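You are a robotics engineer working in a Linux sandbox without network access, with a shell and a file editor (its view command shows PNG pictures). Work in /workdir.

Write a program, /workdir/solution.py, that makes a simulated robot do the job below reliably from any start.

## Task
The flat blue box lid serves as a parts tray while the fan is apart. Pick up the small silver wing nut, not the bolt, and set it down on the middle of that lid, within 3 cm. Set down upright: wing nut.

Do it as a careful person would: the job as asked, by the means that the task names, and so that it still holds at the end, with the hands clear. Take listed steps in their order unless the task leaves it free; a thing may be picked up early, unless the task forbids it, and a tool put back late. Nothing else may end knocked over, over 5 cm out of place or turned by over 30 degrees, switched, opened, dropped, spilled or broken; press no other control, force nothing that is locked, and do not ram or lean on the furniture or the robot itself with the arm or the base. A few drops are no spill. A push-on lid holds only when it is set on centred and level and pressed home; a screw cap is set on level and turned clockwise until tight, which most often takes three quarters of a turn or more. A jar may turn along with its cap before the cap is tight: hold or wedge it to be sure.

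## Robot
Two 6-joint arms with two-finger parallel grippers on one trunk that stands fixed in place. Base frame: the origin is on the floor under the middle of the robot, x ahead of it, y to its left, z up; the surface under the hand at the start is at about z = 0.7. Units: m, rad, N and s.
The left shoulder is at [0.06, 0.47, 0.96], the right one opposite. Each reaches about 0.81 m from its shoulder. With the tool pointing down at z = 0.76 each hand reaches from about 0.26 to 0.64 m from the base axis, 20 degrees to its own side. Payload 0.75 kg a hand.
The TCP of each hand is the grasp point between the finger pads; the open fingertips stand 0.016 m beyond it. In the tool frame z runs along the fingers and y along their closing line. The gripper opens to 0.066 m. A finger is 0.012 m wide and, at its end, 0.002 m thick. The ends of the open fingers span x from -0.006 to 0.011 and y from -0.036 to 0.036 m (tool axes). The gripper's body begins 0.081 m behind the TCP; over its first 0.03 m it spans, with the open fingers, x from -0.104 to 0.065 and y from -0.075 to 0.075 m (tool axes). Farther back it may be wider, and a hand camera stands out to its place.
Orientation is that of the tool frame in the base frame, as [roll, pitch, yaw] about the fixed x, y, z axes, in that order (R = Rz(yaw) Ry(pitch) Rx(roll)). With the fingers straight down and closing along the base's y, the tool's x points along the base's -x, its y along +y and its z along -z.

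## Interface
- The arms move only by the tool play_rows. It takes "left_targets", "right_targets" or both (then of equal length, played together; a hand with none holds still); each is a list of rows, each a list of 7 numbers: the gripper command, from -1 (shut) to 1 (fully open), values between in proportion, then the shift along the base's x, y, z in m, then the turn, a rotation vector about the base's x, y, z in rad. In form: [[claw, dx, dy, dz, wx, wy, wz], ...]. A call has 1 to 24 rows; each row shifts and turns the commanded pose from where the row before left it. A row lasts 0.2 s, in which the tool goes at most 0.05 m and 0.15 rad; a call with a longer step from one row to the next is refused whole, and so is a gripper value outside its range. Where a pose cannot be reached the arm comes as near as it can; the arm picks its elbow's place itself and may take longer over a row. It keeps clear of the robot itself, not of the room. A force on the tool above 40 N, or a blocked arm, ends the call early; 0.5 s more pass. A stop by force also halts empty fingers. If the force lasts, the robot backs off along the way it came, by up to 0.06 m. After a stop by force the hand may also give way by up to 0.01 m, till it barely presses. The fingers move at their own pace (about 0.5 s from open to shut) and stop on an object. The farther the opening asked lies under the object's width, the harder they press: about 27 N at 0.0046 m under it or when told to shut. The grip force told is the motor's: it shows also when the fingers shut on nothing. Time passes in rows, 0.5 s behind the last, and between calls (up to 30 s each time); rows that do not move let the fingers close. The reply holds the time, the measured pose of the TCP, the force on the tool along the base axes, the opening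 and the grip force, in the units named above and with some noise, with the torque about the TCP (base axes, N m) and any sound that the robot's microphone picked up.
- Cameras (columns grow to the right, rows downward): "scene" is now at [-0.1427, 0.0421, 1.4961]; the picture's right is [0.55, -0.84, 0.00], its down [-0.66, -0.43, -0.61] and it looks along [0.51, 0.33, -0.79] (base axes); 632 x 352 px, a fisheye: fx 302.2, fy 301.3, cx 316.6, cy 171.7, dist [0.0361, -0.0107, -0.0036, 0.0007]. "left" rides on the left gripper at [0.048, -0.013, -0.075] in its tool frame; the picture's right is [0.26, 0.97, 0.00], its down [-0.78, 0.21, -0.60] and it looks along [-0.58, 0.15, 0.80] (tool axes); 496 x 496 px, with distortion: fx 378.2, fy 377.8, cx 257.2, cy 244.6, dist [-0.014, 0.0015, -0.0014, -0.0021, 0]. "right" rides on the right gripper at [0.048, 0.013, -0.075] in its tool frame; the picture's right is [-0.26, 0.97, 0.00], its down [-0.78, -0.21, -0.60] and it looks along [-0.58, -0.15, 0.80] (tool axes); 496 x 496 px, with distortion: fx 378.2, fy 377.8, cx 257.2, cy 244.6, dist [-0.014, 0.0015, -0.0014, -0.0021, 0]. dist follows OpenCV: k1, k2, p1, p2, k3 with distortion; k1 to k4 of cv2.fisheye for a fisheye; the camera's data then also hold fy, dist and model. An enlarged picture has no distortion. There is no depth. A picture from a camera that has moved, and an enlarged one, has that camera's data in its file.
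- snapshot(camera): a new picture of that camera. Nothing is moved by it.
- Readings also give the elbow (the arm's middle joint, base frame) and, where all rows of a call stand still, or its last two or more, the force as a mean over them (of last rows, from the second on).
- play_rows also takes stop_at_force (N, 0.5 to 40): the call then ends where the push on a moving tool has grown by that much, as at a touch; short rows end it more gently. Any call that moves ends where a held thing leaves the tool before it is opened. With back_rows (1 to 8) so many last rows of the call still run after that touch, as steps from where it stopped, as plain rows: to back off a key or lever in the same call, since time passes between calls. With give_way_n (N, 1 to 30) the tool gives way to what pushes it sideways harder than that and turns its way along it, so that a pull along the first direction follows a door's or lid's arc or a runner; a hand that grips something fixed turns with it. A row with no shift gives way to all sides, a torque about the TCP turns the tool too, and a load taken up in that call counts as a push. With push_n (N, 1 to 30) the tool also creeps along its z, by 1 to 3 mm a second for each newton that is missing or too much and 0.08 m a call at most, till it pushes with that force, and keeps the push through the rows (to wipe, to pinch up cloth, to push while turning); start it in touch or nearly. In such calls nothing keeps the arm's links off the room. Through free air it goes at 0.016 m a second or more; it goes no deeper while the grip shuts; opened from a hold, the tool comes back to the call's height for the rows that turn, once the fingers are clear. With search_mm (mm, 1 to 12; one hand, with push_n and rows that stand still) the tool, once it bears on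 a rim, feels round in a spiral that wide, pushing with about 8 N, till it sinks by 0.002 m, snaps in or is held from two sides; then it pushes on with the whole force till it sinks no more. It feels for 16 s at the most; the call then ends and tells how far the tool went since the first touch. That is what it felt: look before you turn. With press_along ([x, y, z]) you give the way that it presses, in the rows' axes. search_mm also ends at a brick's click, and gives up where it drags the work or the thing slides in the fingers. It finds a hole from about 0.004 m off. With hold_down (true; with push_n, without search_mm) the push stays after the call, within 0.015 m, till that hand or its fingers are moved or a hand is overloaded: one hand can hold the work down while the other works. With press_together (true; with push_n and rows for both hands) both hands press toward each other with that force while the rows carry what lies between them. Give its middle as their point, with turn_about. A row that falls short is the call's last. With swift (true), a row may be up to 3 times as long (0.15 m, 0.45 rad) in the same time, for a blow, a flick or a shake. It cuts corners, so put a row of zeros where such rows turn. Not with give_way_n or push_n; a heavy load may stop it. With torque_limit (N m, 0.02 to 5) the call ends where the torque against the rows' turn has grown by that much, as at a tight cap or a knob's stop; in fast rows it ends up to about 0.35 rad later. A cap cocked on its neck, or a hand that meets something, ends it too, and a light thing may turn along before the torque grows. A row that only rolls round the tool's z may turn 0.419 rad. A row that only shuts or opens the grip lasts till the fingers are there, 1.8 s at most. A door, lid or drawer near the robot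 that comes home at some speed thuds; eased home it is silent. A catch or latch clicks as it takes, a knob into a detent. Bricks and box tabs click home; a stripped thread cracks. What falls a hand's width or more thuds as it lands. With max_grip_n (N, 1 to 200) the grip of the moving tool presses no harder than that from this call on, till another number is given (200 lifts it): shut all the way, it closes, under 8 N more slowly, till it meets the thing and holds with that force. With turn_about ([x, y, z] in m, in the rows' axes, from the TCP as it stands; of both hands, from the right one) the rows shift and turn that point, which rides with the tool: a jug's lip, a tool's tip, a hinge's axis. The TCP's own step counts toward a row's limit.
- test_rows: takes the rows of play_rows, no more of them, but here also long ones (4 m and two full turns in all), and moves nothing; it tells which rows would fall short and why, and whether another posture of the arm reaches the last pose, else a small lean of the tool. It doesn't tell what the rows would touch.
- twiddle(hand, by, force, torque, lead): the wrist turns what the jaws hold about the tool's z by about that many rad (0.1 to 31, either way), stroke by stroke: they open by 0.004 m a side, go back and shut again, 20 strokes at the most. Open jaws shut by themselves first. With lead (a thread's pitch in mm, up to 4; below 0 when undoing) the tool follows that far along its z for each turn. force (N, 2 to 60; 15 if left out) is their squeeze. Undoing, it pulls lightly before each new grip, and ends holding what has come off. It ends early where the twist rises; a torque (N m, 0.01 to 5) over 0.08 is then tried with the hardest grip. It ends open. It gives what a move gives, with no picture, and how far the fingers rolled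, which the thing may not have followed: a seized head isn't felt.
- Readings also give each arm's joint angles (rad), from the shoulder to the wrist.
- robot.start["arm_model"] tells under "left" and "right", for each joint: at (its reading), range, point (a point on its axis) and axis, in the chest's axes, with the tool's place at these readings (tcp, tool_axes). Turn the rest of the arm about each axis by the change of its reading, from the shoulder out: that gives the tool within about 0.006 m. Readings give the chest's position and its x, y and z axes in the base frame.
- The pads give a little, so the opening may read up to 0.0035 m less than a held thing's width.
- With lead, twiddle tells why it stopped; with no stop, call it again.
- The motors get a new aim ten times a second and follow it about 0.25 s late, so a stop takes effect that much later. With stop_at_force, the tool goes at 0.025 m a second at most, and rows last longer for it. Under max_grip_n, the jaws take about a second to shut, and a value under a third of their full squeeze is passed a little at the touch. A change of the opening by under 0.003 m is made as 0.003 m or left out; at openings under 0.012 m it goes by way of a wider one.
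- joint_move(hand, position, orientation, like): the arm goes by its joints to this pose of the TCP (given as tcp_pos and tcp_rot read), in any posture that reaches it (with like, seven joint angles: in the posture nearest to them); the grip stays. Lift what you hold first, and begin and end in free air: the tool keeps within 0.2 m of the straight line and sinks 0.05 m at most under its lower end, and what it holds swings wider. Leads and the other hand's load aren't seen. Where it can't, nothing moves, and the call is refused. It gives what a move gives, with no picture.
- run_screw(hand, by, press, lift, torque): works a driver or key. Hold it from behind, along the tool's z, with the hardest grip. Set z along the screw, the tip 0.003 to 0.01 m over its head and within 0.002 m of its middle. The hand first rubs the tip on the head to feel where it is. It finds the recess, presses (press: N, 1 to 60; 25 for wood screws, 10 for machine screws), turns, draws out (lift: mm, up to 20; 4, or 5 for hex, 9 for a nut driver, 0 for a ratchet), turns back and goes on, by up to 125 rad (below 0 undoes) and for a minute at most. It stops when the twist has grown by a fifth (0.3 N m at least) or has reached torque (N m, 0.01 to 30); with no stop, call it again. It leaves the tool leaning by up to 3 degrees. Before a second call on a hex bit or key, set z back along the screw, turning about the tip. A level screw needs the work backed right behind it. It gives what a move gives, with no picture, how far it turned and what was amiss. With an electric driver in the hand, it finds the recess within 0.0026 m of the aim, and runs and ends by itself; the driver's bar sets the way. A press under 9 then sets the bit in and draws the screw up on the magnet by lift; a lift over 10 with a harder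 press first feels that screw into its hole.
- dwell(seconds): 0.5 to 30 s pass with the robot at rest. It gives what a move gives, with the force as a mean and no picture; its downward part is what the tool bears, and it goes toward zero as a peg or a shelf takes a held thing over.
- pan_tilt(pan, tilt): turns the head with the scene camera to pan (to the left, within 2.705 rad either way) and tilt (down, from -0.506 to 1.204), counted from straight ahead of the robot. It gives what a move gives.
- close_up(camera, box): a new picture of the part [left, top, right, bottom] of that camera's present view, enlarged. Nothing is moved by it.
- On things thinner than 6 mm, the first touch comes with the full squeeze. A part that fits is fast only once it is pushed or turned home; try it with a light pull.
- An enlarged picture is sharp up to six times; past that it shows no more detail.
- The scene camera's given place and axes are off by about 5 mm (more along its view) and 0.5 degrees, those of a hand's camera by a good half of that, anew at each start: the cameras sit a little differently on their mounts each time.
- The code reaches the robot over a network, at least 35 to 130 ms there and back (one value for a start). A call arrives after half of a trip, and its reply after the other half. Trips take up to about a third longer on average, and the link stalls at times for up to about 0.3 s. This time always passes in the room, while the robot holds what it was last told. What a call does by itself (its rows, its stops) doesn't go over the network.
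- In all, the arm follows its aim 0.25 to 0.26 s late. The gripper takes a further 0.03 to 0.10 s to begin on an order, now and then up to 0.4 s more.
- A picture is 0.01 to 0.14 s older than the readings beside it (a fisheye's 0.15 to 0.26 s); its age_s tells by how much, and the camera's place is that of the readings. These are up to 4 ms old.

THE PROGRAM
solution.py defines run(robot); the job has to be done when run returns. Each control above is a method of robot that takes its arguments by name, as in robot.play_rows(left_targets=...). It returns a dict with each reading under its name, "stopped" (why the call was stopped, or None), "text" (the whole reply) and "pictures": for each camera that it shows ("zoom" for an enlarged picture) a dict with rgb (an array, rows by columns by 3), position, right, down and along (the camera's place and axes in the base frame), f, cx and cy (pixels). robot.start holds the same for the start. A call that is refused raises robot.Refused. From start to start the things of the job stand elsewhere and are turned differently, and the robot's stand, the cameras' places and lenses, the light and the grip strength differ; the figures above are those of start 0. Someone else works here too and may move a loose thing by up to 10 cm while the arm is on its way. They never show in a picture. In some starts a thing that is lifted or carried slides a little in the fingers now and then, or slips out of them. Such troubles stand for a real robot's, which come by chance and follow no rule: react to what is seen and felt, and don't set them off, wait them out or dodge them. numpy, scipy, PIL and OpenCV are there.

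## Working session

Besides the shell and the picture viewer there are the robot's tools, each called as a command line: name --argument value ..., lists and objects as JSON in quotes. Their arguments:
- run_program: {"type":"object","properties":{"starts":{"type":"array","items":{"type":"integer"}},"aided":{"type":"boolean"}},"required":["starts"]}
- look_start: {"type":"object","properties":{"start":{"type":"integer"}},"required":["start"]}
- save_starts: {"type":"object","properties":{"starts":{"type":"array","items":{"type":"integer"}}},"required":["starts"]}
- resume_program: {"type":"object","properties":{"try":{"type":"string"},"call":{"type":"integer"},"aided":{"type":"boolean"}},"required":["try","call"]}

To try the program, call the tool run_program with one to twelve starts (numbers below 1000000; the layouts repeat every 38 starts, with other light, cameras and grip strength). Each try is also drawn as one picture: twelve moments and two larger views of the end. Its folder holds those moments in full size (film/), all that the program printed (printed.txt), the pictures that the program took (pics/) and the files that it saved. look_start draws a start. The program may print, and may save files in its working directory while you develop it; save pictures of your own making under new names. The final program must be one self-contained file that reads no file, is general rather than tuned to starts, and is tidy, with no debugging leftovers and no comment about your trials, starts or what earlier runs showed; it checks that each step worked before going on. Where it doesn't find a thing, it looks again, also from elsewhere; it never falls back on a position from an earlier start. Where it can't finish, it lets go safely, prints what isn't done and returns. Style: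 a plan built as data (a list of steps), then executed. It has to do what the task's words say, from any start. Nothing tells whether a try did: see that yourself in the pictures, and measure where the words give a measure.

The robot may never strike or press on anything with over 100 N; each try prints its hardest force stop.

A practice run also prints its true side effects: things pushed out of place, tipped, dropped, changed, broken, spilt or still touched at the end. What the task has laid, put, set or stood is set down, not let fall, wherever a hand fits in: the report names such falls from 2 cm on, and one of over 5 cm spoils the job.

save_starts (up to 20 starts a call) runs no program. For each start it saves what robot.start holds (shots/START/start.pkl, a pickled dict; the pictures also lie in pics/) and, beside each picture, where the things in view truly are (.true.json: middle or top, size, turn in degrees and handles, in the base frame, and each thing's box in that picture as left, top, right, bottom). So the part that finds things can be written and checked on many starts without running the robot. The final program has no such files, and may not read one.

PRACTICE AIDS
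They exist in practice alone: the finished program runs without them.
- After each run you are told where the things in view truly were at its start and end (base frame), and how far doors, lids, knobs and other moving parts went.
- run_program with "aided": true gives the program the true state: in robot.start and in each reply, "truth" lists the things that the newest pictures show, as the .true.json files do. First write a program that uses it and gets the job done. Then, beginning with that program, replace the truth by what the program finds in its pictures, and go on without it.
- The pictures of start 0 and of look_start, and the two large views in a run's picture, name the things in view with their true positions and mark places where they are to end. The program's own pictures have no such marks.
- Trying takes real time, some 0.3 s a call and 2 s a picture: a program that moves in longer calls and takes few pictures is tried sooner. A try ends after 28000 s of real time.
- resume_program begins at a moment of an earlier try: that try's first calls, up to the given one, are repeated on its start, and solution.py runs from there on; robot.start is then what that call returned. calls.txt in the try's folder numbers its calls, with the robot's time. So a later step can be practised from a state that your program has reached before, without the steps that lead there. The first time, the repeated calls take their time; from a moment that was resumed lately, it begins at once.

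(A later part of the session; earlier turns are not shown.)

```bash
cd /workdir; cat src/p2_arm.py
```

```text
# ---------------------------------------------------------------- cameras and arms

class Camera:
    """Takes enlarged pictures of chosen places. Its pose is kept in the frame of what carries it."""

    def __init__(self, robot, name, picture, carrier=(np.zeros(3), np.eye(3))):
        view, (origin, turn) = View(picture), carrier
        self.robot, self.name = robot, name
        self.fisheye = picture.get("model") == "fisheye"
        self.f, self.centre, self.size = view.f, view.centre, view.size
        self.eye, self.axes = (view.eye - origin) @ turn, view.axes @ turn

    def part(self, box):
        reply = self.robot.close_up(camera=self.name, box=[int(round(side)) for side in box])
        return View(reply["pictures"]["zoom"])

    def whole(self):
        return self.part([0, 0, *self.size])

    def around(self, point, radius):
        """What lies within radius of a point that is given in the carrier's frame."""
        ray = self.axes @ (point - self.eye)
        angle = np.arctan2(length(ray[:2]), ray[2])
        pixel = self.centre + self.f * unit(ray[:2]) * (angle if self.fisheye else np.tan(min(angle, 1.2)))
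        half = np.clip(self.f * radius / length(ray), self.size.max() / 12, self.size / 2)
        pixel = np.clip(pixel, half, self.size - half)
        return self.part([*(pixel - half), *(pixel + half)])


def stance(tip, heading=0.0, lean=0.0):
    """A hand's pose as five numbers: its fingertips' place, the way its camera faces, and how far the
    fingers point that way instead of down. The fingers close level, across the heading."""
    return np.stack(np.broadcast_arrays(*np.moveaxis(np.asarray(tip, float), -1, 0), heading, lean), axis=-1)


def raised(pose, height):
    return pose + [0, 0, height, 0, 0]


def drawn_back(pose, gap):
    return pose - np.append(gap * tool_pose(pose)[1][:, 2], [0, 0])


def tool_pose(pose):
    """The TCP's place and the tool's axes in a stance."""
    turn = euler("ZY", pose[..., 3], np.pi - pose[..., 4])
    return pose[..., :3] - turn @ TIP, turn


def path_through(poses, step=0.04, swing=0.13):
    """The stances on straight lines through these, without the first."""
    path = []
    for here, there in zip(poses, poses[1:]):
        count = np.ceil(max(length((there - here)[:3]) / step, length((there - here)[3:]) / swing))
        path.extend(np.linspace(here, there, int(count) + 1)[1:])


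def claw_for(opening):
    return float(2 * opening / FULL_OPENING - 1)


def rows_between(start, end, claw, step=0.045, swing=0.14):
    shift, turn = end[0] - start[0], Rotation.from_matrix(end[1] @ start[1].T).as_rotvec()
    count = int(np.ceil(max(length(shift) / step, length(turn) / swing, 1)))
    return [[claw, *(shift / count).tolist(), *(turn / count).tolist()]] * count


class Arm:
    """One arm. Its joints (waist, shoulder, elbow, twist, pitch, roll) sag and stick, so each is aimed past
    its goal by what it has been seen to lack."""

    STICKING = np.array([3, 19, 7, 3, 4, 3]) * 1e-3
    LEAST_MOVE = np.array([0.8, 0.8, 0.8, 3, 3, 3]) * 1e-3
    RESTING_FORCE = 18  # more than the joints' friction can feign

    def __init__(self, robot, name):
        self.robot, self.name, self.reply = robot, name, robot.start
        model = robot.start["arm_model"][name]
        shoulder, elbow, wrist = np.array(model["point"])[[1, 3, 5]]
        self.shoulder = shoulder + robot.start["chest position"]
        self.upper, self.fore, self.hand = length(np.diff([shoulder, elbow, wrist, model["tcp"]], axis=0))
        self.camera = Camera(robot, name, robot.start["pictures"][name], self.pose())
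        self.seen_tip = None
        self.claw = 1.0
        self.forget_aim()
        self.shoulder_end = self.aim[1] + model["range"][1][1] - model["at"][1]

    def read(self, what):
        return np.array(self.reply[f"{self.name}_{what}"], float)

    def pose(self):
        return self.read("tcp_pos"), Rotation.from_euler("xyz", self.read("tcp_rot")).as_matrix()

    def in_base(self, point):
        tcp, turn = self.pose()
        return tcp + turn @ point

    def in_tool(self, point):
        tcp, turn = self.pose()
        return (point - tcp) @ turn

    def stance(self):
        tcp, turn = self.pose()
        waist, _, _, twist, pitch, roll = self.joints(tcp, turn)
        wound = waist - roll - twist * np.cos(pitch)
        heading = wound + wrap(bearing(np.cross(turn[:, 1], UP)) - wound)
        return stance(self.in_base(TIP), heading, -np.arcsin(turn[2, 0]))

    def forget_aim(self):
        self.aim, self.sag = self.joints(*self.pose()), np.zeros(6)

    def joints(self, tcp, turn):
        """The joint angles that give this pose; pose_at is its inverse."""
        wrist = tcp - self.hand * turn[..., 2] - self.shoulder
        cosine = (length(wrist) ** 2 - self.upper ** 2 - self.fore ** 2) / (2 * self.upper * self.fore)
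        elbow = np.arccos(np.clip(cosine, -1, 1))
        shoulder = (np.arccos(unit(wrist)[..., 2])
                    - np.arctan2(self.fore * np.sin(elbow), self.upper + self.fore * np.cos(elbow)))
        rest = np.swapaxes(euler("ZY", bearing(wrist), shoulder + elbow), -1, -2) @ turn
        return np.stack([bearing(wrist), shoulder, elbow, bearing(rest[..., 2]),
                         np.arccos(np.clip(rest[..., 2, 2], -1, 1)), bearing(rest[..., 2, :] * [-1, 1, 1])], axis=-1)

    def pose_at(self, joints):
        upper = euler("ZY", joints[0], joints[1])
        fore = euler("ZY", joints[0], joints[1] + joints[2])
        turn = fore @ euler("ZYZ", *joints[3:])
        return self.shoulder + self.upper * upper[:, 2] + self.fore * fore[:, 2] + self.hand * turn[:, 2], turn

    def strain(self, poses):
        """How awkward each stance is: 0 with all joints well inside their range, infinite near its end."""
        _, shoulder, elbow, twist, pitch, roll = np.moveaxis(self.joints(*tool_pose(poses)), -1, 0)
        room = np.array([2 * (self.shoulder_end - 0.11 - shoulder), elbow - 0.68, 2.75 - elbow,
                         2.6 - abs(twist), pitch - 0.2, 2.0 - pitch, 2.9 - abs(roll)])
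        return np.where(room < 0, np.inf, np.maximum(1 - room / 0.35, 0) ** 2).sum(axis=0)

    def unwound(self, pose):
        """The same stance, with its heading counted from the arm's own direction."""
        outward = bearing(pose[:3] - self.shoulder)
        return stance(pose[:3], outward + wrap(pose[3] - outward), pose[4])

    def can_follow(self, poses):
        """Whether the way through these stances is smooth for the joints, and clear of the robot itself."""
        poses = [self.stance(), *poses]
        path = path_through(poses)
        if np.isinf(self.strain(path)).any() or (np.abs(np.diff(self.joints(*tool_pose(path)), axis=0)) > 0.7).any():
            return False
        marks = [self.pose_at(self.aim)] + [tool_pose(pose) for pose in path_through(poses, 1.0, 0.8)]
        rows = [rows_between(a, b, self.claw, np.inf, np.inf)[0] for a, b in zip(marks, marks[1:])]
        try:
            return "every row is in reach" in self.robot.test_rows(**{self.name + "_targets": rows})["text"]
        except self.robot.Refused:
            return False

    def play(self, rows, **options):
        for first in range(0, len(rows), 24):
            self.reply = self.robot.play_rows(**{self.name + "_targets": rows[first:first + 24]}, **options)
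            if self.reply["stopped"] or "out of reach" in self.reply["text"]:
                self.forget_aim()
                raise Setback(f"the {self.name} arm was stopped: {self.reply['stopped'] or 'out of reach'}")

    def play_aims(self, aims):
        marks = [self.pose_at(aim) for aim in [self.aim, *aims]]
        self.play([row for a, b in zip(marks, marks[1:]) for row in rows_between(a, b, self.claw)])
        self.aim = aims[-1]

    def follow(self, goals):
        """Lead the joints through these angles, then learn from where they came to rest."""
        start = here = self.joints(*self.pose())
        aims, way = [self.aim], np.zeros(6)
        for goal in goals:
            moves = np.abs(goal - here) > self.LEAST_MOVE
            back = moves & (np.sign(goal - here) != way)
            way = np.where(moves, np.sign(goal - here), way)
            if back[:3].any():
                aims.append(np.where(back, here + self.sag + way * self.STICKING, aims[-1]))
            aims.append(np.where(moves, goal + self.sag + way * self.STICKING, aims[-1]))
            here = np.where(moves, goal, here)
        self.play_aims(aims[1:])
        end = self.joints(*self.pose())
        lag = self.aim - end
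        self.sag = np.where((np.abs(end - start) > 0.004) & (way != 0), lag - way * self.STICKING,
                            np.clip(self.sag, lag - self.STICKING, lag + self.STICKING))

    def go(self, *poses, within=0.02, step=0.04):
        """Take the hand through these stances, and trim the last till it is read within that distance."""
        self.follow(self.joints(*tool_pose(path_through([self.stance(), *poses], step))))
        for _ in range(4):
            miss = poses[-1][:3] - self.in_base(TIP)
            if length(miss) < within:
                break
            if self.read("ft_force")[2] > self.RESTING_FORCE:
                raise Setback("the hand rests on something")
            tcp, turn = self.pose()
            self.follow([self.joints(tcp + miss, turn)])

    def lower_to_touch(self, lowest):
        """Go down toward that point in short steps till the hand no longer follows, then take the pressure off.
        The joints' friction reads as an upward force, too, so only what comes on top of it counts."""
        angles, frictions = self.stance()[3:], []
        heights, leads = [self.in_base(TIP)[2]], [(self.aim, self.sag)] * 2
        while heights[-1] > lowest[2] and len(heights) < 50:
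            self.follow([self.joints(*tool_pose(stance([*lowest[:2], heights[-1] - 2 * MM], *angles)))])
            leads.append((self.aim, self.sag))
            heights.append(self.in_base(TIP)[2])
            force, sunk = self.read("ft_force")[2], heights[-2] - heights[-1]
            if sunk > 1.2 * MM and force > 2:
                frictions.append(force)
            push = force - np.median(frictions or [9])
            stalled = push > 4 and len(heights) > 4 and heights[-4] - heights[-1] < 2 * MM
            if stalled or (push > 13 and sunk < 0.8 * MM):
                aim, self.sag = leads[-4 if stalled else -3]
                return self.play_aims([aim])
        raise Setback("no surface was felt under the hand")

    def open_to(self, width):
        self.claw = claw_for(width)
        self.play([[self.claw, 0, 0, 0, 0, 0, 0]])

    def holds(self):
        return self.claw == -1 and self.read("gripper_width") > MM

    def look(self, point, radius):
        return self.camera.around(self.in_tool(point), radius)
```

```bash
cd /workdir; cat src/p3_job.py
```

```text
# ---------------------------------------------------------------- the job

PARKS = {"left": stance((0.36, 0.42, 0.96)), "right": stance((0.36, -0.38, 0.96))}
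HEAD_PANS, HEAD_TILT = (0.0, 0.4, -0.4), 0.95
WORK_AREA = np.array([0.42, 0.07, TABLE_Z])
SCENE_SPOTS = [np.array([x, y, TABLE_Z]) for x, y in ((0.37, -0.12), (0.37, 0.18), (0.37, -0.36), (0.62, -0.1))]
HAND_SPOTS = [np.array([x, y, TABLE_Z]) for x in (0.21, 0.34) for y in (-0.11, 0, -0.22, 0.11, -0.33, 0.22)]

HEADING_STEP = 15 * DEG
HEADINGS = np.arange(-12, 12) * HEADING_STEP
LEANS = np.arange(-30, 46, 5) * DEG

HOVER_GAP = 70 * MM
CARRY_HEIGHT = 40 * MM
HANG = 12 * MM  # how much lower the nut hangs once it is swung up by its wing tips
IN_THE_OPEN = 0.30  # nearer to the robot, its own body hides the table and cramps the hands
RELAY_COST = 2.5
GOOD_ENOUGH = 20 * MM  # of the 30 mm allowed; the rest is left for errors of sight

# How well an outline has to match a picture.
LID_SCORE = 0.25
LIKELY_SCORE, SURE_SCORE = 0.28, 0.38
FAINT_FINGERS, CLEAR_FINGERS = 0.22, 0.33

Route = namedtuple("Route", "arm grip pick drop")


def over(place, heading, lean, height=4 * MM):
    """The stance that has the fingertips on the ground, and the pads on both sides of a point so high over it."""
    slant = np.sin(lean)[..., None]
    return stance(place + height * slant * level(heading) + (1 + 5 * np.abs(slant)) * MM * UP, heading, lean)


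def lean_cost(lean):
    """A leaning hand comes near the table with its body."""
    leans, costs = (-36, -20, -10, 0, 10, 20, 35, 51), (11, 0.7, 0.15, 0, 0.15, 0.6, 2, 11)
    return np.interp(lean / DEG, leans, costs, np.inf, np.inf)


def in_the_open(pose):
    return np.maximum(pose, [IN_THE_OPEN, *pose[1:]])


def way_in(pick):
    hover = drawn_back(pick, HOVER_GAP)
    return [in_the_open(raised(hover, 0.06)), hover]


def way_out(pose, height):
    """Up by that height, and out from under the robot's front."""
    above = pose + [np.clip(0.22 - pose[0], 0, 0.025), 0, height, 0, 0]
    return [above, in_the_open(above)]


class Job:
    """What is known of the scene, and the actions that the steps of the plan name."""

    def __init__(self, robot):
        self.robot = robot
        self.arms = {name: Arm(robot, name) for name in PARKS}
        self.pan = self.scene = self.overview = self.lid = self.nut = self.route = None
        self.failed_routes, self.failed_searches = [], 0
        self.grip_height, self.was_set_down = 0.0, False
        self.scene_place = None  # where the head saw the nut
        self.bias = np.zeros(3)  # from where the head sees a place to where the hand is read when it is there

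    def beyond_lid(self, points):
        return outside_lid((points - self.lid.place) @ self.lid.turn)

    def floor(self, points):
        """The height of the table or, where it lies, of the lid."""
        return TABLE_Z + LID_FLOOR * (self.beyond_lid(points) < 0)

    def miss(self):
        return length((self.nut.place - self.lid.place)[:2])

    def is_done(self):
        """A nut that merely fell into its place does not count."""
        return self.was_set_down and self.nut.posture is STANDING and self.miss() < GOOD_ENOUGH

    def over_nut(self, grip, heading, lean):
        return over(self.nut.place + self.nut.posture.ledge * UP, heading, lean, grip.height)

    # -- survey

    def park(self, arm):
        here = arm.stance()
        if length(here - PARKS[arm.name]) > 0.04:
            above = raised(in_the_open(here), max(0.86 - here[2], 0))
            ways = [[above + [ahead, 0, 0, 0, 0], PARKS[arm.name]] for ahead in (0, 0.05, 0.1)]
            arm.go(*next(filter(arm.can_follow, ways), ways[0]))

    def clear_view(self):
        for arm in self.arms.values():
            self.park(arm)

    def turn_head(self, pan):
        if pan != self.pan:
            self.robot.pan_tilt(pan=pan, tilt=HEAD_TILT)
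            self.scene = Camera(self.robot, "scene", self.robot.snapshot(camera="scene")["pictures"]["scene"])
            self.pan = pan

    def find_lid(self):
        """Look straight ahead, then to either side."""
        for pan in HEAD_PANS:
            self.turn_head(pan)
            view = self.scene.around(rotation(UP * pan) @ WORK_AREA, 0.45)
            lid = match_lid(view)
            if lid.score > LID_SCORE:
                self.lid, self.overview = lid, view
                return
        self.failed_searches += 1
        raise Setback("the blue lid was not found")

    def examine(self, look, spot, radius):
        """The best match of the nut near that spot. A likely one is checked in a closer picture."""
        may_have_fallen = self.route or self.failed_routes or self.failed_searches
        rests = [rest for rest in ANY_REST if may_have_fallen or rest.posture is STANDING]
        nut = match_nut(look(spot, radius), rests, self.floor)
        if nut.score < LIKELY_SCORE:
            return nut
        view = look(nut.place + 10 * MM * UP, 0.055)
        nut = match_nut(view, ANY_REST, self.floor, 4, nut)
        return nut._replace(place=view.at_height(nut.place, self.floor(nut.place)))

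    def take_lookout(self, spot):
        """Bring a hand to where its camera sees that spot past the robot's front. Gives the arm, if one can."""
        poses = stance(spot + 0.16 * UP - 0.09 * level(HEADINGS), HEADINGS, 20 * DEG)
        cramped = (np.maximum(IN_THE_OPEN - poses[:, 0], 0) / 0.03) ** 2
        options = [(cost + length((arm.unwound(pose) - arm.stance()) * [2, 2, 2, 0.1, 0]), arm, arm.unwound(pose))
                   for arm in self.arms.values() for pose, cost in zip(poses, arm.strain(poses) + cramped) if cost < 5]
        for _, arm, pose in sorted(options, key=lambda option: option[0]):
            self.park(next(other for other in self.arms.values() if other is not arm))
            if arm.can_follow([pose]):
                arm.claw = 1.0
                arm.go(pose)
                return arm
        return None

    def find_nut(self):
        """Look from the head, then from the hands: first where the robot's front hides the table from the head."""
        known, glimpses = [] if self.nut is None else [self.nut.place], []
        for spot in known + SCENE_SPOTS:
            glimpses.append(self.examine(self.scene.around, spot, 0.165))
            if glimpses[-1].score > SURE_SCORE:
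                self.nut, self.scene_place = glimpses[-1], glimpses[-1].place
                return
        likeliest = (known + [best_of(glimpses).place])[0]
        for spot in sorted(HAND_SPOTS, key=lambda spot: (spot[0], abs(spot[1] - likeliest[1]))):
            spot = spot + (0, 0.11 * wrap(self.failed_searches / 3, 1), 0)
            arm = self.take_lookout(spot)
            nut = arm and self.examine(arm.look, spot, 0.1)
            if nut and nut.score > SURE_SCORE:
                self.nut, self.scene_place = nut, None
                return
        self.failed_searches += 1
        raise Setback("the wing nut was not found")

    # -- choice of a route

    def spots(self):
        """Where the nut may be set down, and the cost of each: the lid's middle, then places for a handover."""
        grid = np.array([(x, y, TABLE_Z) for x in IN_THE_OPEN + np.arange(0, 0.25, 0.03)
                         for y in np.arange(-0.2, 0.3, 0.03)])
        detour = length(grid - self.nut.place) + length(grid - self.lid.place) - self.miss()
        gap = self.beyond_lid(grid)
        costs = RELAY_COST + np.where(gap < 0, 0, 1 + (clutter(self.overview, grid) / 0.08) ** 4)
        usable = (np.abs(gap) > 0.05) & (costs < 10) & (detour < 0.25)
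        spots = np.vstack([self.lid.place, grid[usable]])
        spots[:, 2] = self.floor(spots)
        return spots, np.append(0, costs[usable]) + length(spots - self.nut.place)

    def hindrance(self, arm, grip, picks):
        """The cost of a finger's coming down on the lid's rim, and of a grip like one that has failed there."""
        tcp, turn = tool_pose(picks)
        corners = [TIP + (a * x * MM, b * (grip.opening / 2 + y * MM), -z * MM)
                   for x, y, z in ((5, 3, 0), (9, 8, 20)) for a, b in product((1, -1), repeat=2)]
        gap = np.min([self.beyond_lid(tcp + turn @ corner) for corner in corners], axis=0)
        cost = (self.beyond_lid(self.nut.place) > 0) * (np.maximum(5 * MM - gap, 0) / (4 * MM)) ** 2
        for failed in self.failed_routes:
            apart = wrap(picks - failed.pick) / [0.03, 0.03, 0.03, 20 * DEG, 15 * DEG]
            cost += 3 * (failed.arm is arm) * np.exp(-length(apart) ** 2)
            cost += 1.5 * (failed.grip.opening == grip.opening) * np.exp(-length(apart[:, :3]) ** 2)
        return cost

    def ways_on(self, spots, side):
        """Kinds of set-down, each a change of lean and the cost of the rest of the job for each spot and heading.
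        A standing nut keeps its lean. A fallen one is swung up, or first laid where that can be done."""
        strains = np.array([arm.strain(over(spots[:, None, None], HEADINGS[:, None], LEANS))
                            for arm in self.arms.values()])
        swing, half = side * self.nut.posture.swing, len(HEADINGS) // 2
        standing = (strains + strains[:, :1].min(axis=2, keepdims=True) + lean_cost(LEANS)).min(axis=(0, 3))
        standing = np.minimum(standing, np.roll(standing, half, axis=1))
        standing[0] = 0
        if not swing:
            return [(0, standing)]
        ahead, behind = ((strains + lean_cost(LEANS + sign * swing)).min(axis=(0, 3)) for sign in (1, -1))
        laid = 20 + np.minimum(ahead, np.roll(behind, half, axis=1))
        return [(swing, standing.min(axis=1, keepdims=True)), (0, laid)]

    def routes(self):
        """Ways to bring the nut to the lid's middle, easiest first. Where no hand can do it alone, one sets the
        nut down in the other's reach."""
        spots, spot_costs = self.spots()
        options = []
        for side in (1, -1):
            for arm, (swing, onward) in product(self.arms.values(), self.ways_on(spots, side)):
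                drops = over(spots[:, None], HEADINGS, (LEANS + swing)[:, None, None])
                drop_costs = arm.strain(drops) + spot_costs[:, None]
                for grip in self.nut.posture.grips:
                    picks = self.over_nut(grip, bearing(side * self.nut.turn[:, 0]) + grip.skew, LEANS)
                    pick_costs = (arm.strain(picks) + self.hindrance(arm, grip, picks) + grip.cost
                                  + np.maximum(lean_cost(LEANS), lean_cost(LEANS + swing)))
                    after = (np.roll(onward, round(grip.skew / HEADING_STEP), axis=1)
                             + 0.1 * np.abs(wrap(picks[0, 3] - HEADINGS)))
                    for lean in np.flatnonzero(np.isfinite(pick_costs)):
                        costs = (pick_costs[lean] + drop_costs[lean] + after).ravel()
                        options += [(costs[k], Route(arm, grip, picks[lean], drops[lean].reshape(-1, 5)[k]))
                                    for k in np.argsort(costs)[:16] if np.isfinite(costs[k])]
        return [route for _, route in sorted(options, key=lambda option: option[0])]

    def first_clear(self, routes, margin):
        """The first route that keeps the arm that far from the robot's own body."""
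        nearer, reachable, tests = np.array([margin, 0, 5 * MM, 0, 0]), {}, 0
        for arm, grip, pick, drop in routes:
            pick, drop = arm.unwound(pick), arm.unwound(drop)
            fetch, key = [*way_in(pick), pick - nearer, *way_out(pick, CARRY_HEIGHT)], (arm, *pick)
            if key not in reachable:
                reachable[key] = arm.can_follow(fetch)
            if reachable[key] and tests < 200:
                tests += 1
                if arm.can_follow([*fetch, raised(drop, CARRY_HEIGHT - LID_FLOOR), drop - nearer, raised(drop, 0.06)]):
                    return Route(arm, grip, pick, drop)
        return None

    def choose_route(self):
        routes = self.routes()
        self.route = self.first_clear(routes, 14 * MM) or self.first_clear(routes, 0)
        if self.route is None:
            raise Setback("no hand can bring the wing nut to the lid")

    # -- transfer

    def see_fingertips(self):
        """Find where the hand's camera sees the fingertips, so that they can be steered by its pictures.
        If no background shows them clearly, the camera's given place has to do."""
        arm, sightings = self.route.arm, [Match(TIP, None, FAINT_FINGERS)]
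        if arm.seen_tip is not None:
            return
        arm.open_to(FULL_OPENING)
        for shift in ((0, 0, -0.02), (0, -0.15 * np.sign(arm.shoulder[1]), -0.05), (0.1, 0, -0.03)):
            arm.go(PARKS[arm.name] + [*shift, 0, 0])
            fingers = match_fingers(arm.camera.whole(), *arm.pose())
            sightings.append(fingers._replace(place=arm.in_tool(fingers.place + fingers.turn @ TIP)))
            if fingers.score > CLEAR_FINGERS:
                break
        arm.seen_tip = best_of(sightings).place

    def sight_nut(self, radius, moved):
        """See the nut anew from the hand. It has to be about where it was."""
        arm, last = self.route.arm, self.nut
        for wider in (1, 1.6):
            view = arm.look(last.place + 10 * MM * UP, radius * wider)
            nut = match_nut(view, swung(last, 0, -8, 8, -16, 16), lambda _: last.place[2], 3, last)
            if nut.score > SURE_SCORE and length(nut.place - last.place) < moved:
                self.nut = nut
                return
        raise Setback("the wing nut is not where it was")

    def hover(self):
        arm, grip, pick, _ = self.route
        arm.claw = claw_for(grip.opening)
        arm.go(*way_in(pick), within=5 * MM)
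        self.sight_nut(0.07, 0.05)

    def grip_stance(self):
        """Where the hand has to be read for the fingertips, as its camera sees them, to be round the nut."""
        arm, grip, pick, _ = self.route
        heading = pick[3] + wrap(yaw_of(self.nut) + grip.skew - pick[3], np.pi)
        pose = self.over_nut(grip, heading, pick[4])
        return stance(pose[:3] + arm.in_base(TIP) - arm.in_base(arm.seen_tip), *pose[3:])

    def close_in(self, gap, above, within):
        """Steer by the hand's camera to so far behind and above the grip."""
        arm = self.route.arm
        for _ in range(4):
            arm.go(raised(drawn_back(self.grip_stance(), gap), above), within=within, step=0.015)
            self.sight_nut(0.04, 0.015)
            if length(raised(drawn_back(self.grip_stance(), gap), above)[:3] - arm.in_base(TIP)) < 1.5 * within:
                return
        raise Setback("the fingers do not settle over the wing nut")

    def straddle(self):
        """Once the fingertips touch the ground, they and the nut are equally far down, which fixes its place."""
        arm = self.route.arm
        for _ in range(4):
            arm.lower_to_touch(self.grip_stance()[:3] - 15 * MM * UP)
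            self.sight_nut(0.04, 0.015)
            depth = (self.grip_stance() - arm.stance())[2]
            if depth < -9 * MM:
                raise Setback("a finger rests on something")
            sight = self.nut.place - arm.in_base(arm.camera.eye)
            self.nut = self.nut._replace(place=self.nut.place - sight * depth / sight[2])
            if length((self.grip_stance() - arm.stance())[:2]) < 2.5 * MM:
                return
            arm.go(raised(arm.stance(), 14 * MM), step=0.015)
        raise Setback("the fingers do not settle beside the wing nut")

    def press_flat(self):
        """A nut propped on its wing tips gives no hold. Fingers that close over its hub rock it flat."""
        arm = self.route.arm
        arm.lower_to_touch(self.grip_stance()[:3] - 15 * MM * UP)
        arm.open_to(0)

    def take_hold(self):
        """The fingers have to stop at the nut's width."""
        arm, grip, _, _ = self.route
        self.grip_height, self.was_set_down = arm.in_base(TIP)[2] - self.floor(self.nut.place), False
        arm.open_to(0)
        if not 12 * MM < grip.opening - arm.read("gripper_width") < 21 * MM:
            raise Setback("the fingers did not close on the wing nut")
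        self.bias = np.zeros(3)
        if self.scene_place is not None:
            self.bias = (arm.stance() - over(self.scene_place, *arm.stance()[3:], grip.height))[:3] * [1, 1, 0]

    def check_hold(self):
        if not self.route.arm.holds():
            raise Setback("the wing nut slipped out of the fingers")

    def hang(self):
        return HANG * (self.route.drop[4] != self.route.pick[4])

    def carry(self):
        """Low over the table, so that a nut that slips has no long fall."""
        arm, _, _, drop = self.route
        height = TABLE_Z + CARRY_HEIGHT + self.grip_height
        above, outside = way_out(arm.stance(), height - arm.stance()[2])
        end = stance([*(drop[:3] + self.bias)[:2], height + self.hang()], *drop[3:])
        for pose in [above, *path_through([above, outside, end], 0.06, 0.5)]:
            self.nut = self.nut._replace(place=pose[:3])
            arm.go(pose, within=5 * MM, step=0.02)
            self.check_hold()

    def set_down(self):
        """A touch that comes earlier than expected is felt for once more."""
        arm, _, _, drop = self.route
        goal = drop[:3] + self.bias
        spot = goal if length((goal - arm.in_base(TIP))[:2]) < 10 * MM else arm.in_base(TIP)
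        for _ in range(2):
            arm.lower_to_touch(np.append(spot[:2], TABLE_Z + self.grip_height - 15 * MM))
            if arm.in_base(TIP)[2] < self.floor(spot) + self.grip_height + self.hang() + 6 * MM:
                break
        self.check_hold()
        self.was_set_down = True

    def withdraw(self):
        arm = self.route.arm
        arm.open_to(max(self.route.grip.opening, BY_THE_HUB[0].opening))
        arm.go(*way_out(arm.stance(), 0.06), step=0.015)

    def abandon_route(self):
        """After a setback: set down what the hand holds."""
        if self.route is not None:
            self.failed_routes.append(self.route)
            if self.route.arm.holds():
                self.set_down()

    def back_off(self):
        if self.route is not None and self.route.arm.stance()[2] < TABLE_Z + 0.1:
            self.withdraw()


# ---------------------------------------------------------------- the plan

Step = namedtuple("Step", "name action arguments", defaults=[()])

SURVEY = [
    Step("clear the view", Job.clear_view),
    Step("find the lid", Job.find_lid),
    Step("find the wing nut", Job.find_nut),
    Step("take the hands clear", Job.clear_view),
]
APPROACH = [
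    Step("choose a hand and a route", Job.choose_route),
    Step("see where the fingertips are", Job.see_fingertips),
    Step("hover over the wing nut", Job.hover),
    Step("come nearer", Job.close_in, dict(gap=20 * MM, above=15 * MM, within=3 * MM)),
    Step("come down to the wings", Job.close_in, dict(gap=0, above=15 * MM, within=2.5 * MM)),
]
TRANSFER = APPROACH + [
    Step("put the fingers round the wing nut", Job.straddle),
    Step("grip it", Job.take_hold),
    Step("carry it", Job.carry),
    Step("set it down", Job.set_down),
    Step("let go and withdraw", Job.withdraw),
]
FLATTEN = APPROACH + [
    Step("press the fallen wing nut flat", Job.press_flat),
    Step("withdraw", Job.withdraw),
]
RETREAT = [
    Step("set down what the hand holds", Job.abandon_route),
    Step("let go and back off", Job.back_off),
]
PLANS = {STANDING: TRANSFER, FLAT: TRANSFER, PROPPED: FLATTEN}
ROUNDS, SEARCHES = 16, 3


def attempt(job, step):
    """Whether the step worked. No kind of trouble may end the program with the nut still in the hand."""
    try:
        step.action(job, **dict(step.arguments))
    except Exception as trouble:
        print(f"Could not {step.name}: {trouble}.")
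        return False
    return True


def execute(job, steps):
    """Go through the steps as long as each works."""
    return all(attempt(job, step) for step in steps)


def run(robot):
    job = Job(robot)
    for rounds_left in range(ROUNDS, -1, -1):
        if job.failed_searches == SEARCHES:
            break
        if not execute(job, SURVEY):
            continue
        if job.is_done():
            print(f"Done: the wing nut stands {job.miss() / MM:.0f} mm from the middle of the lid.")
            return
        if rounds_left and not execute(job, PLANS[job.nut.posture]):
            for step in RETREAT:
                attempt(job, step)
    attempt(job, SURVEY[-1])
    print("Not done: the wing nut was not seen to stand on the middle of the lid.")
```

```bash
cd /workdir; cat src/p1_vision.py
```

```text
"""Carry the wing nut to the middle of the blue box lid and leave it standing there.

The lid and the nut are found by fitting their outlines to the cameras' pictures. A hand is steered round the nut
by its own camera, finds the ground by touch, carries the nut low and sets it down by touch. The head then looks at
the result, and the plan is run again till the nut stands in its place.
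"""
from collections import namedtuple
from itertools import product

import cv2
import numpy as np
from scipy.spatial import ConvexHull
from scipy.spatial.transform import Rotation

MM = 0.001
DEG = np.pi / 180
UP = np.array([0.0, 0.0, 1.0])

TABLE_Z = 0.70
REACH = 0.72  # from the robot's axis; nothing farther off can be fetched
HIDDEN_X = 0.245  # nearer than this, the robot's front hides the table from its head
LID_HALF = np.array([0.20, 0.145])  # half its length and width
LID_CORNER = 0.05
LID_FLOOR = 19 * MM  # the height at which things rest on it
TIP = np.array([3.7, 0, 16]) * MM  # the middle of the fingertips in the tool frame
FULL_OPENING = 66 * MM

Match = namedtuple("Match", "place turn score posture", defaults=[None])
# A way the nut can rest: its shape, the turn after which it looks alike, the grips that it offers, the height at
# which the fingertips come to rest, and the swing that stands it up.
Posture = namedtuple("Posture", "shape period grips ledge swing")
# A way to take the nut: the hand's heading against the nut's, the opening that goes round it, the height at which
# the pads meet it, and how much less welcome it is than the best.
Grip = namedtuple("Grip", "skew opening height cost")


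class Setback(Exception):
    """A step did not work out."""


# ---------------------------------------------------------------- geometry

def length(vector):
    return np.linalg.norm(vector, axis=-1)


def unit(vector):
    return vector / np.maximum(length(vector)[..., None], 1e-12)


def wrap(angle, period=2 * np.pi):
    return (angle + period / 2) % period - period / 2


def bearing(vector):
    return np.arctan2(vector[..., 1], vector[..., 0])


def level(angle):
    """The level unit vector of that bearing."""
    return np.stack([np.cos(angle), np.sin(angle), np.zeros_like(angle)], axis=-1)


def rotation(vector):
    return Rotation.from_rotvec(vector).as_matrix()


def euler(axes, *angles):
    angles = np.stack(angles, axis=-1)
    return Rotation.from_euler(axes, angles.reshape(-1, len(axes))).as_matrix().reshape(angles.shape[:-1] + (3, 3))


def ring(radius, z, count=32):
    angles = (np.arange(count) + 0.5) * 2 * np.pi / count
    return np.column_stack([radius * np.cos(angles), radius * np.sin(angles), np.full(count, z)])


class Shape:
    """Convex parts, and closed creases on them, whose visible edges can be drawn for any view."""

    def __init__(self, parts, creases=(), spacing=MM):
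        self.parts, self.creases, self.spacing = parts, list(creases), spacing
        self.faces = [np.unique(ConvexHull(part).equations.round(7), axis=0) for part in parts]

    def edges(self, view, place, turn):
        """Points on the visible edges (base frame) and their normals in the picture."""
        loops = []
        for part in self.parts:
            pixels = view.project(part @ turn.T + place).astype(np.float32)
            loops.append(part[cv2.convexHull(pixels, returnPoints=False)[:, 0]])
        points, sides = [], []
        for loop in loops + self.creases:
            side = np.roll(loop, -1, axis=0) - loop
            along = np.append(0, np.cumsum(length(side)))
            marks = np.arange(0, along[-1], self.spacing)
            index = np.searchsorted(along, marks, "right") - 1
            sides.append(unit(side[index]))
            points.append(loop[index] + sides[-1] * (marks - along[index])[:, None])
        points, sides = np.vstack(points), np.vstack(sides)
        sight = unit((view.eye - place) @ turn - points)
        seen = np.ones(len(points), bool)
        for faces in self.faces:
            gap = points @ faces[:, :3].T + faces[:, 3] + 0.15 * MM
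            rate = sight @ faces[:, :3].T + 1e-9
            enter = np.where(rate < 0, -gap / rate, 0).max(axis=1)
            leave = np.where(rate > 0, -gap / rate, np.inf).min(axis=1)
            seen &= leave < enter
        points, sides = points[seen] @ turn.T + place, sides[seen] @ turn.T
        tangents = unit(view.project(points + 0.1 * MM * sides) - view.project(points))
        return points, tangents[:, ::-1] * [1, -1]


def nut_shape(turn, grip):
    """The wing nut at rest in that turn. The origin is on the ground, under the point so many millimetres along
    the nut's axis where the fingers take it. In a grip without skew they close along y."""
    hub = np.vstack([ring(8.07, 0), ring(6.05, 8.3), ring(5.55, 8.8)])
    profile = np.vstack([[(5, 0.7), (15.86, 10.46), (5, 8.45)], ring(3.24, 0, 16)[:, :2] + (15.75, 16.3)])
    wings = [np.array([(side * x, y, z) for x, z in profile for y in (-1.25, 1.25)]) for side in (1, -1)]
    parts, creases = [hub, *wings], [ring(3.7, 8.8), ring(5.9, 8.7), ring(3.7, 0)]
    origin = np.append(turn[:2, 2] * grip, (np.vstack(parts) @ turn[2]).min())
    return Shape(*([(points @ turn.T - origin) * MM for points in group] for group in (parts, creases)))


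def fingers_shape():
    """The ends of the fully open fingers in the tool frame."""
    corners = np.array([(-1.3, 0, 16), (8.85, 0, 16), (-1.3, 2.6, 16), (8.26, 2.6, 16),
                        (-13.9, 3.36, -20), (18.7, 3.36, -20), (15.6, 18, -20), (-7, 18, -20)]) * MM
    return Shape([(corners + (0, FULL_OPENING / 2, 0)) * (1, side, 1) for side in (1, -1)], spacing=1.5 * MM)


def lid_shape():
    """The origin is on the table under the middle, x runs along the long side."""
    loops = [ring(LID_CORNER - inset, z) for inset, z in ((0, 12 * MM), (3 * MM, 22 * MM))]
    spread = np.append(LID_HALF - LID_CORNER, 0)
    return Shape([np.vstack([loop + np.sign(loop) * spread for loop in loops])], spacing=10 * MM)


FINGERS, LID = fingers_shape(), lid_shape()
BY_THE_HUB = [Grip(skew * DEG, 30 * MM, 4 * MM, (skew / 15) ** 2) for skew in (0, -12, 12, -24, 24)]
BY_THE_WING_TIPS = Grip(90 * DEG, 52 * MM, 14 * MM, 6)  # less steady: for where the hub cannot be reached
STANDING = Posture(nut_shape(np.eye(3), 0), np.pi, (*BY_THE_HUB, BY_THE_WING_TIPS), 0, 0)
FLAT = Posture(nut_shape(euler("zy", 90 * DEG, 90 * DEG), 16), 2 * np.pi, (Grip(0, 52 * MM, 4 * MM, 0),), 0, 65 * DEG)
PROPPED = Posture(nut_shape(euler("zy", 90 * DEG, 113 * DEG), 5), 2 * np.pi, (Grip(0, 19 * MM, 4 * MM, 0),), 6 * MM, 0)
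POSTURES = (STANDING, FLAT, PROPPED)
ANY_REST = [Match(None, rotation(UP * yaw), 0.0, posture) for posture in POSTURES
            for yaw in np.arange(0, posture.period, 6 * DEG)]


def outside_lid(local):
    """How far points, given in the lid's frame, lie outside its outline (below 0: inside)."""
    beyond = np.abs(local[..., :2]) - (LID_HALF - LID_CORNER)
    return length(np.maximum(beyond, 0)) + np.minimum(beyond.max(axis=-1), 0) - LID_CORNER


# ---------------------------------------------------------------- seeing

class View:
    """A picture with its camera."""

    def __init__(self, picture):
        self.eye = np.array(picture["position"], float)
        self.axes = Rotation.from_matrix([picture[key] for key in ("right", "down", "along")]).as_matrix()
        self.f = picture["f"]
        self.centre = np.array([picture["cx"], picture["cy"]])
        rgb = np.asarray(picture["rgb"], np.float32)
        self.size = np.array(rgb.shape[1::-1])
        self.shade = np.log(cv2.GaussianBlur(rgb, (0, 0), 0.8) + 20)

    def project(self, points):
        local = (points - self.eye) @ self.axes.T
        return self.centre + self.f * local[..., :2] / np.maximum(local[..., 2:], 0.01)

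    def on_plane(self, pixel, z):
        ray = np.append((pixel - self.centre) / self.f, 1.0) @ self.axes
        return self.eye + ray * (z - self.eye[2]) / min(ray[2], -0.05)

    def at_height(self, point, z):
        """The point at that height which is seen in the same direction."""
        return self.on_plane(self.project(point), z)

    def scale(self, point):
        """Pixels to a metre at that point."""
        return self.f / max((point - self.eye) @ self.axes[2], 0.01)

    def shows(self, pixels):
        return np.all((pixels >= 2) & (pixels <= self.size - 3), axis=-1)


def sample(image, pixels):
    return cv2.remap(image, pixels.astype(np.float32), None, cv2.INTER_LINEAR, borderMode=cv2.BORDER_REPLICATE)


def clutter(view, spots):
    """The sharpest contrast within a finger's reach of each spot. Bare table has little, a thing has much."""
    slopes = [cv2.Sobel(cv2.GaussianBlur(view.shade, (0, 0), 1), cv2.CV_32F, *order, scale=1 / 8)
              for order in ((1, 0), (0, 1))]
    disc = np.vstack([ring(radius, 0, 64) for radius in np.arange(1, 45, 3) * MM])
    return sample(np.hypot(*slopes).max(axis=2), view.project(spots[:, None] + disc)).max(axis=1)


def edge_offsets(image, pixels, normals, reach, contrast, dark_inside):
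    """For each point the way along its normal to the likeliest edge, and that edge's clearness (0 to 1)."""
    steps = np.arange(-np.ceil(reach) - 1, np.ceil(reach) + 1.1, 0.5)
    spots = pixels[:, None] + steps[None, :, None] * normals[:, None]
    tangents = normals[:, None, ::-1] * [1, -1]
    lines = [np.atleast_3d(sample(image, spots + k * tangents)) for k in (-1.5, 0, 1.5)]
    mean = sum(lines) / 3
    across = mean[:, 2:] - mean[:, :-2]
    along = (lines[2] - lines[0])[:, 1:-1] / 3
    steps = steps[1:-1]
    strength = np.maximum(across.mean(axis=2), 0) if dark_inside else np.sqrt((across ** 2).mean(axis=2))
    askew = np.sqrt((along ** 2).mean(axis=2))
    peak = (strength >= np.roll(strength, 1, axis=1)) & (strength > np.roll(strength, -1, axis=1))
    peak[:, [0, -1]] = False
    clear = peak * np.maximum(strength - 1.5 * askew, 0) / (strength + contrast)
    best = np.argmax(clear * np.exp(-(steps / reach) ** 2), axis=1).clip(1, len(steps) - 2)
    rows = np.arange(len(pixels))
    left, middle, right = (strength[rows, best + k] for k in (-1, 0, 1))
    shift = 0.25 * (right - left) / np.maximum(2 * middle - left - right, 1e-9)
    return steps[best] + shift.clip(-0.5, 0.5), clear[rows, best]


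def quarter(normals):
    """Which of four directions each edge has."""
    return np.round(bearing(normals) * 4 / np.pi).astype(int) % 4


def balanced_mean(values, normals):
    """A mean that is high only if edges of every direction do well: a mere streak or rim gets little."""
    ways = quarter(normals)
    means = [values[ways == way].mean() for way in range(4) if (ways == way).sum() > 3]
    return float(np.exp(np.mean(np.log(np.add(means, 0.02)))))


def fit(view, image, shape, place, turn, doubt, reaches, contrast, dark_inside=False, pivot=np.zeros(3)):
    """Move a shape till its edges lie on the image's.

    doubt: how far off its place (m) and turn (rad) may be; reaches: how far each pass looks for edges (mm).
    """
    change, score = np.zeros(6), 0.0
    prior = np.diag(1 / np.square(doubt))
    for reach in reaches:
        points, normals = shape.edges(view, place, turn)
        if len(points) < 20:
            return Match(place, turn, 0.0)
        pixels = view.project(points)
        width = np.clip(reach * MM * view.scale(place), 1.5, 60)
        offsets, clear = edge_offsets(image, pixels, normals, width, contrast, dark_inside)
        clear *= view.shows(pixels)
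        score = balanced_mean(clear * np.exp(-(offsets / width) ** 2), normals)
        middle = place + turn @ pivot
        motions = list(np.eye(3)) + [np.cross(axis, points - middle) for axis in np.eye(3)]
        slopes = np.column_stack([((view.project(points + 1e-5 * motion) - pixels) * normals).sum(axis=1) / 1e-5
                                  for motion in motions])
        step = np.zeros(6)
        for _ in range(4):
            weight = clear / (1 + ((offsets - slopes @ step) / (0.4 * width)) ** 2) / width ** 2
            step = np.linalg.solve(slopes.T @ (slopes * weight[:, None]) + prior,
                                   slopes.T @ (weight * offsets) - prior @ change)
        change += step
        turn = rotation(step[3:]) @ turn
        place = middle + step[:3] - turn @ pivot
    return Match(place, turn, score)


def best_of(matches):
    return max(matches, key=lambda match: match.score, default=Match(np.zeros(3), np.eye(3), 0.0))


def match_fingers(view, tcp, turn):
    """The tool's pose as the hand's own camera sees it."""
    shifts = np.array([(x, y, z) for x in (-5, 0, 5) for y in (-3, 3) for z in (-3, 3)]) * MM
    return best_of(fit(view, view.shade, FINGERS, tcp + turn @ shift, turn, [0.005] * 3 + [0.003] * 3,
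                       (5, 4, 3, 2, 1.5, 1, 0.6, 0.6), 0.15, dark_inside=True) for shift in shifts)


def match_lid(view):
    """The blue patch of the lid's size. The robot's front may hide a part of it."""
    tint = view.shade[..., 2] - view.shade[..., :2].max(axis=2)
    blue = (tint - np.median(tint)) / 0.42
    cell = 0.01
    grid = np.stack(np.meshgrid(np.arange(0, 0.9, cell), np.arange(-0.6, 0.7, cell), TABLE_Z + LID_FLOOR), axis=-1)
    pixels = view.project(grid[:, :, 0])
    evidence = np.sign(sample(blue, pixels) - 0.55) * view.shows(pixels) * (grid[:, :, 0, 0] > HIDDEN_X)
    span = np.arange(-30, 31) * cell
    around = np.stack(np.meshgrid(span, span, 0), axis=-1)[:, :, 0]
    guesses = []
    for yaw in np.arange(0, 180, 4) * DEG:
        gap = outside_lid(around @ rotation(UP * yaw))
        kernel = np.where(gap < 0, 1.0, -1.0 * (gap < 0.025))
        _, score, _, (u, v) = cv2.minMaxLoc(cv2.filter2D(evidence, -1, kernel, borderType=cv2.BORDER_CONSTANT))
        guesses.append(Match(grid[v, u, 0] - UP * LID_FLOOR, rotation(UP * yaw), score))
    guess = best_of(guesses)
    lid = fit(view, -np.clip(blue, 0.4, 0.95), LID, guess.place, guess.turn, [0.03, 0.03, 0.025, 0.008, 0.008, 0.1],
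              (25, 15, 10, 6, 4, 3), 0.07, dark_inside=True)
    return lid._replace(place=view.at_height(lid.place + UP * LID_FLOOR, TABLE_Z + LID_FLOOR) - UP * LID_FLOOR)


def direction_maps(patch):
    """For twelve directions, where the patch has a clearer edge that way than its surroundings."""
    gx, gy = (cv2.Sobel(patch, cv2.CV_32F, *order, scale=1 / 8) for order in ((1, 0), (0, 1)))
    xx, xy, yy = ((a * b).mean(axis=2) for a, b in ((gx, gx), (gx, gy), (gy, gy)))
    strength = np.sqrt(xx + yy) + 1e-9
    maps = []
    for angle in np.arange(12) * np.pi / 12:
        c, s = np.cos(angle), np.sin(angle)
        share = (c * c * xx + 2 * c * s * xy + s * s * yy) / strength ** 2
        response = cv2.dilate((share ** 4 * strength / (strength + 0.03)).astype(np.float32), np.ones((2, 2)))
        maps.append(response - 0.8 * cv2.blur(response, (15, 15)))
    return maps


def nut_guesses(view, rests, floor):
    """For each part of the picture and each way of resting, where the nut's edges match best."""
    def hub_at(pixel):
        return view.on_plane(pixel, floor(view.on_plane(pixel, TABLE_Z + LID_FLOOR + 8 * MM)) + 8 * MM)

    count = np.ceil(view.size / (0.24 * view.f)).astype(int)
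    cell, rim = view.size / count, 60
    for index in np.ndindex(*count):
        middle = (np.array(index) + 0.5) * cell
        spot = hub_at(middle)
        zoom = 2.2 / MM / view.scale(spot)
        if not 0.1 < zoom < 2.5:
            continue
        span = np.ceil(cell * zoom).astype(int)
        grid = np.stack(np.meshgrid(*(np.arange(n + 2 * rim) - rim - n / 2 for n in span)), axis=-1)
        maps = direction_maps(sample(cv2.GaussianBlur(view.shade, (0, 0), 0.5 / zoom), middle + grid / zoom))
        for rest in rests:
            points, normals = rest.posture.shape.edges(view, spot - 8 * MM * UP, rest.turn)
            shifts = (np.round((view.project(points) - middle) * zoom).astype(int) + rim).clip(0, 2 * rim)
            totals = np.zeros((4, *span[::-1]), np.float32)
            for (u, v), way, k in zip(shifts, quarter(normals), np.round(bearing(normals) * 12 / np.pi).astype(int)):
                totals[way] += maps[k % 12][v:v + span[1], u:u + span[0]]
            _, score, _, corner = cv2.minMaxLoc(np.sqrt(np.maximum(totals, 0)).sum(axis=0) ** 2)
            there = hub_at(middle + (np.array(corner) - span / 2 - 0.5) / zoom)
            if length(there[:2]) < REACH:
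                yield rest._replace(place=there - 8 * MM * UP, score=score / np.sqrt(len(points) + 1))


def fit_nut(view, guess):
    """A fallen nut has to match more clearly than a standing one, for it has more ways to look like other things."""
    nut = fit(view, view.shade, guess.posture.shape, guess.place, guess.turn, [0.008] * 3 + [0.06, 0.06, 0.2],
              (1.5, 1.2, 1, 0.8, 0.6, 0.5, 0.5), 0.012, pivot=10 * MM * UP)
    return nut._replace(posture=guess.posture, score=nut.score * (1 if guess.posture is STANDING else 0.85))


def yaw_of(match):
    return bearing(match.turn[:, 0])


def swung(match, *yaws):
    return [match._replace(turn=rotation(UP * yaw * DEG) @ match.turn) for yaw in yaws]


def match_nut(view, rests, floor, tries=12, last=None):
    """The best match of the wing nut, resting in one of these ways at the height that floor(point) gives."""
    kept = {posture: [] for posture in POSTURES}
    for guess in sorted(nut_guesses(view, rests, floor), key=lambda match: -match.score):
        others = kept[guess.posture]
        apart = [abs(wrap(yaw_of(guess) - yaw_of(other), guess.posture.period))
                 for other in others if length(guess.place - other.place) < 15 * MM]
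        if len(others) < tries and len(apart) < 3 and min(apart, default=np.pi) > 16 * DEG:
            others.append(guess)
    best = best_of(fit_nut(view, guess) for guess in sum(kept.values(), [last]) if guess)
    return best_of([best] + [fit_nut(view, guess) for guess in swung(best, -20, -10, 0, 10, 20) if guess.posture])
```

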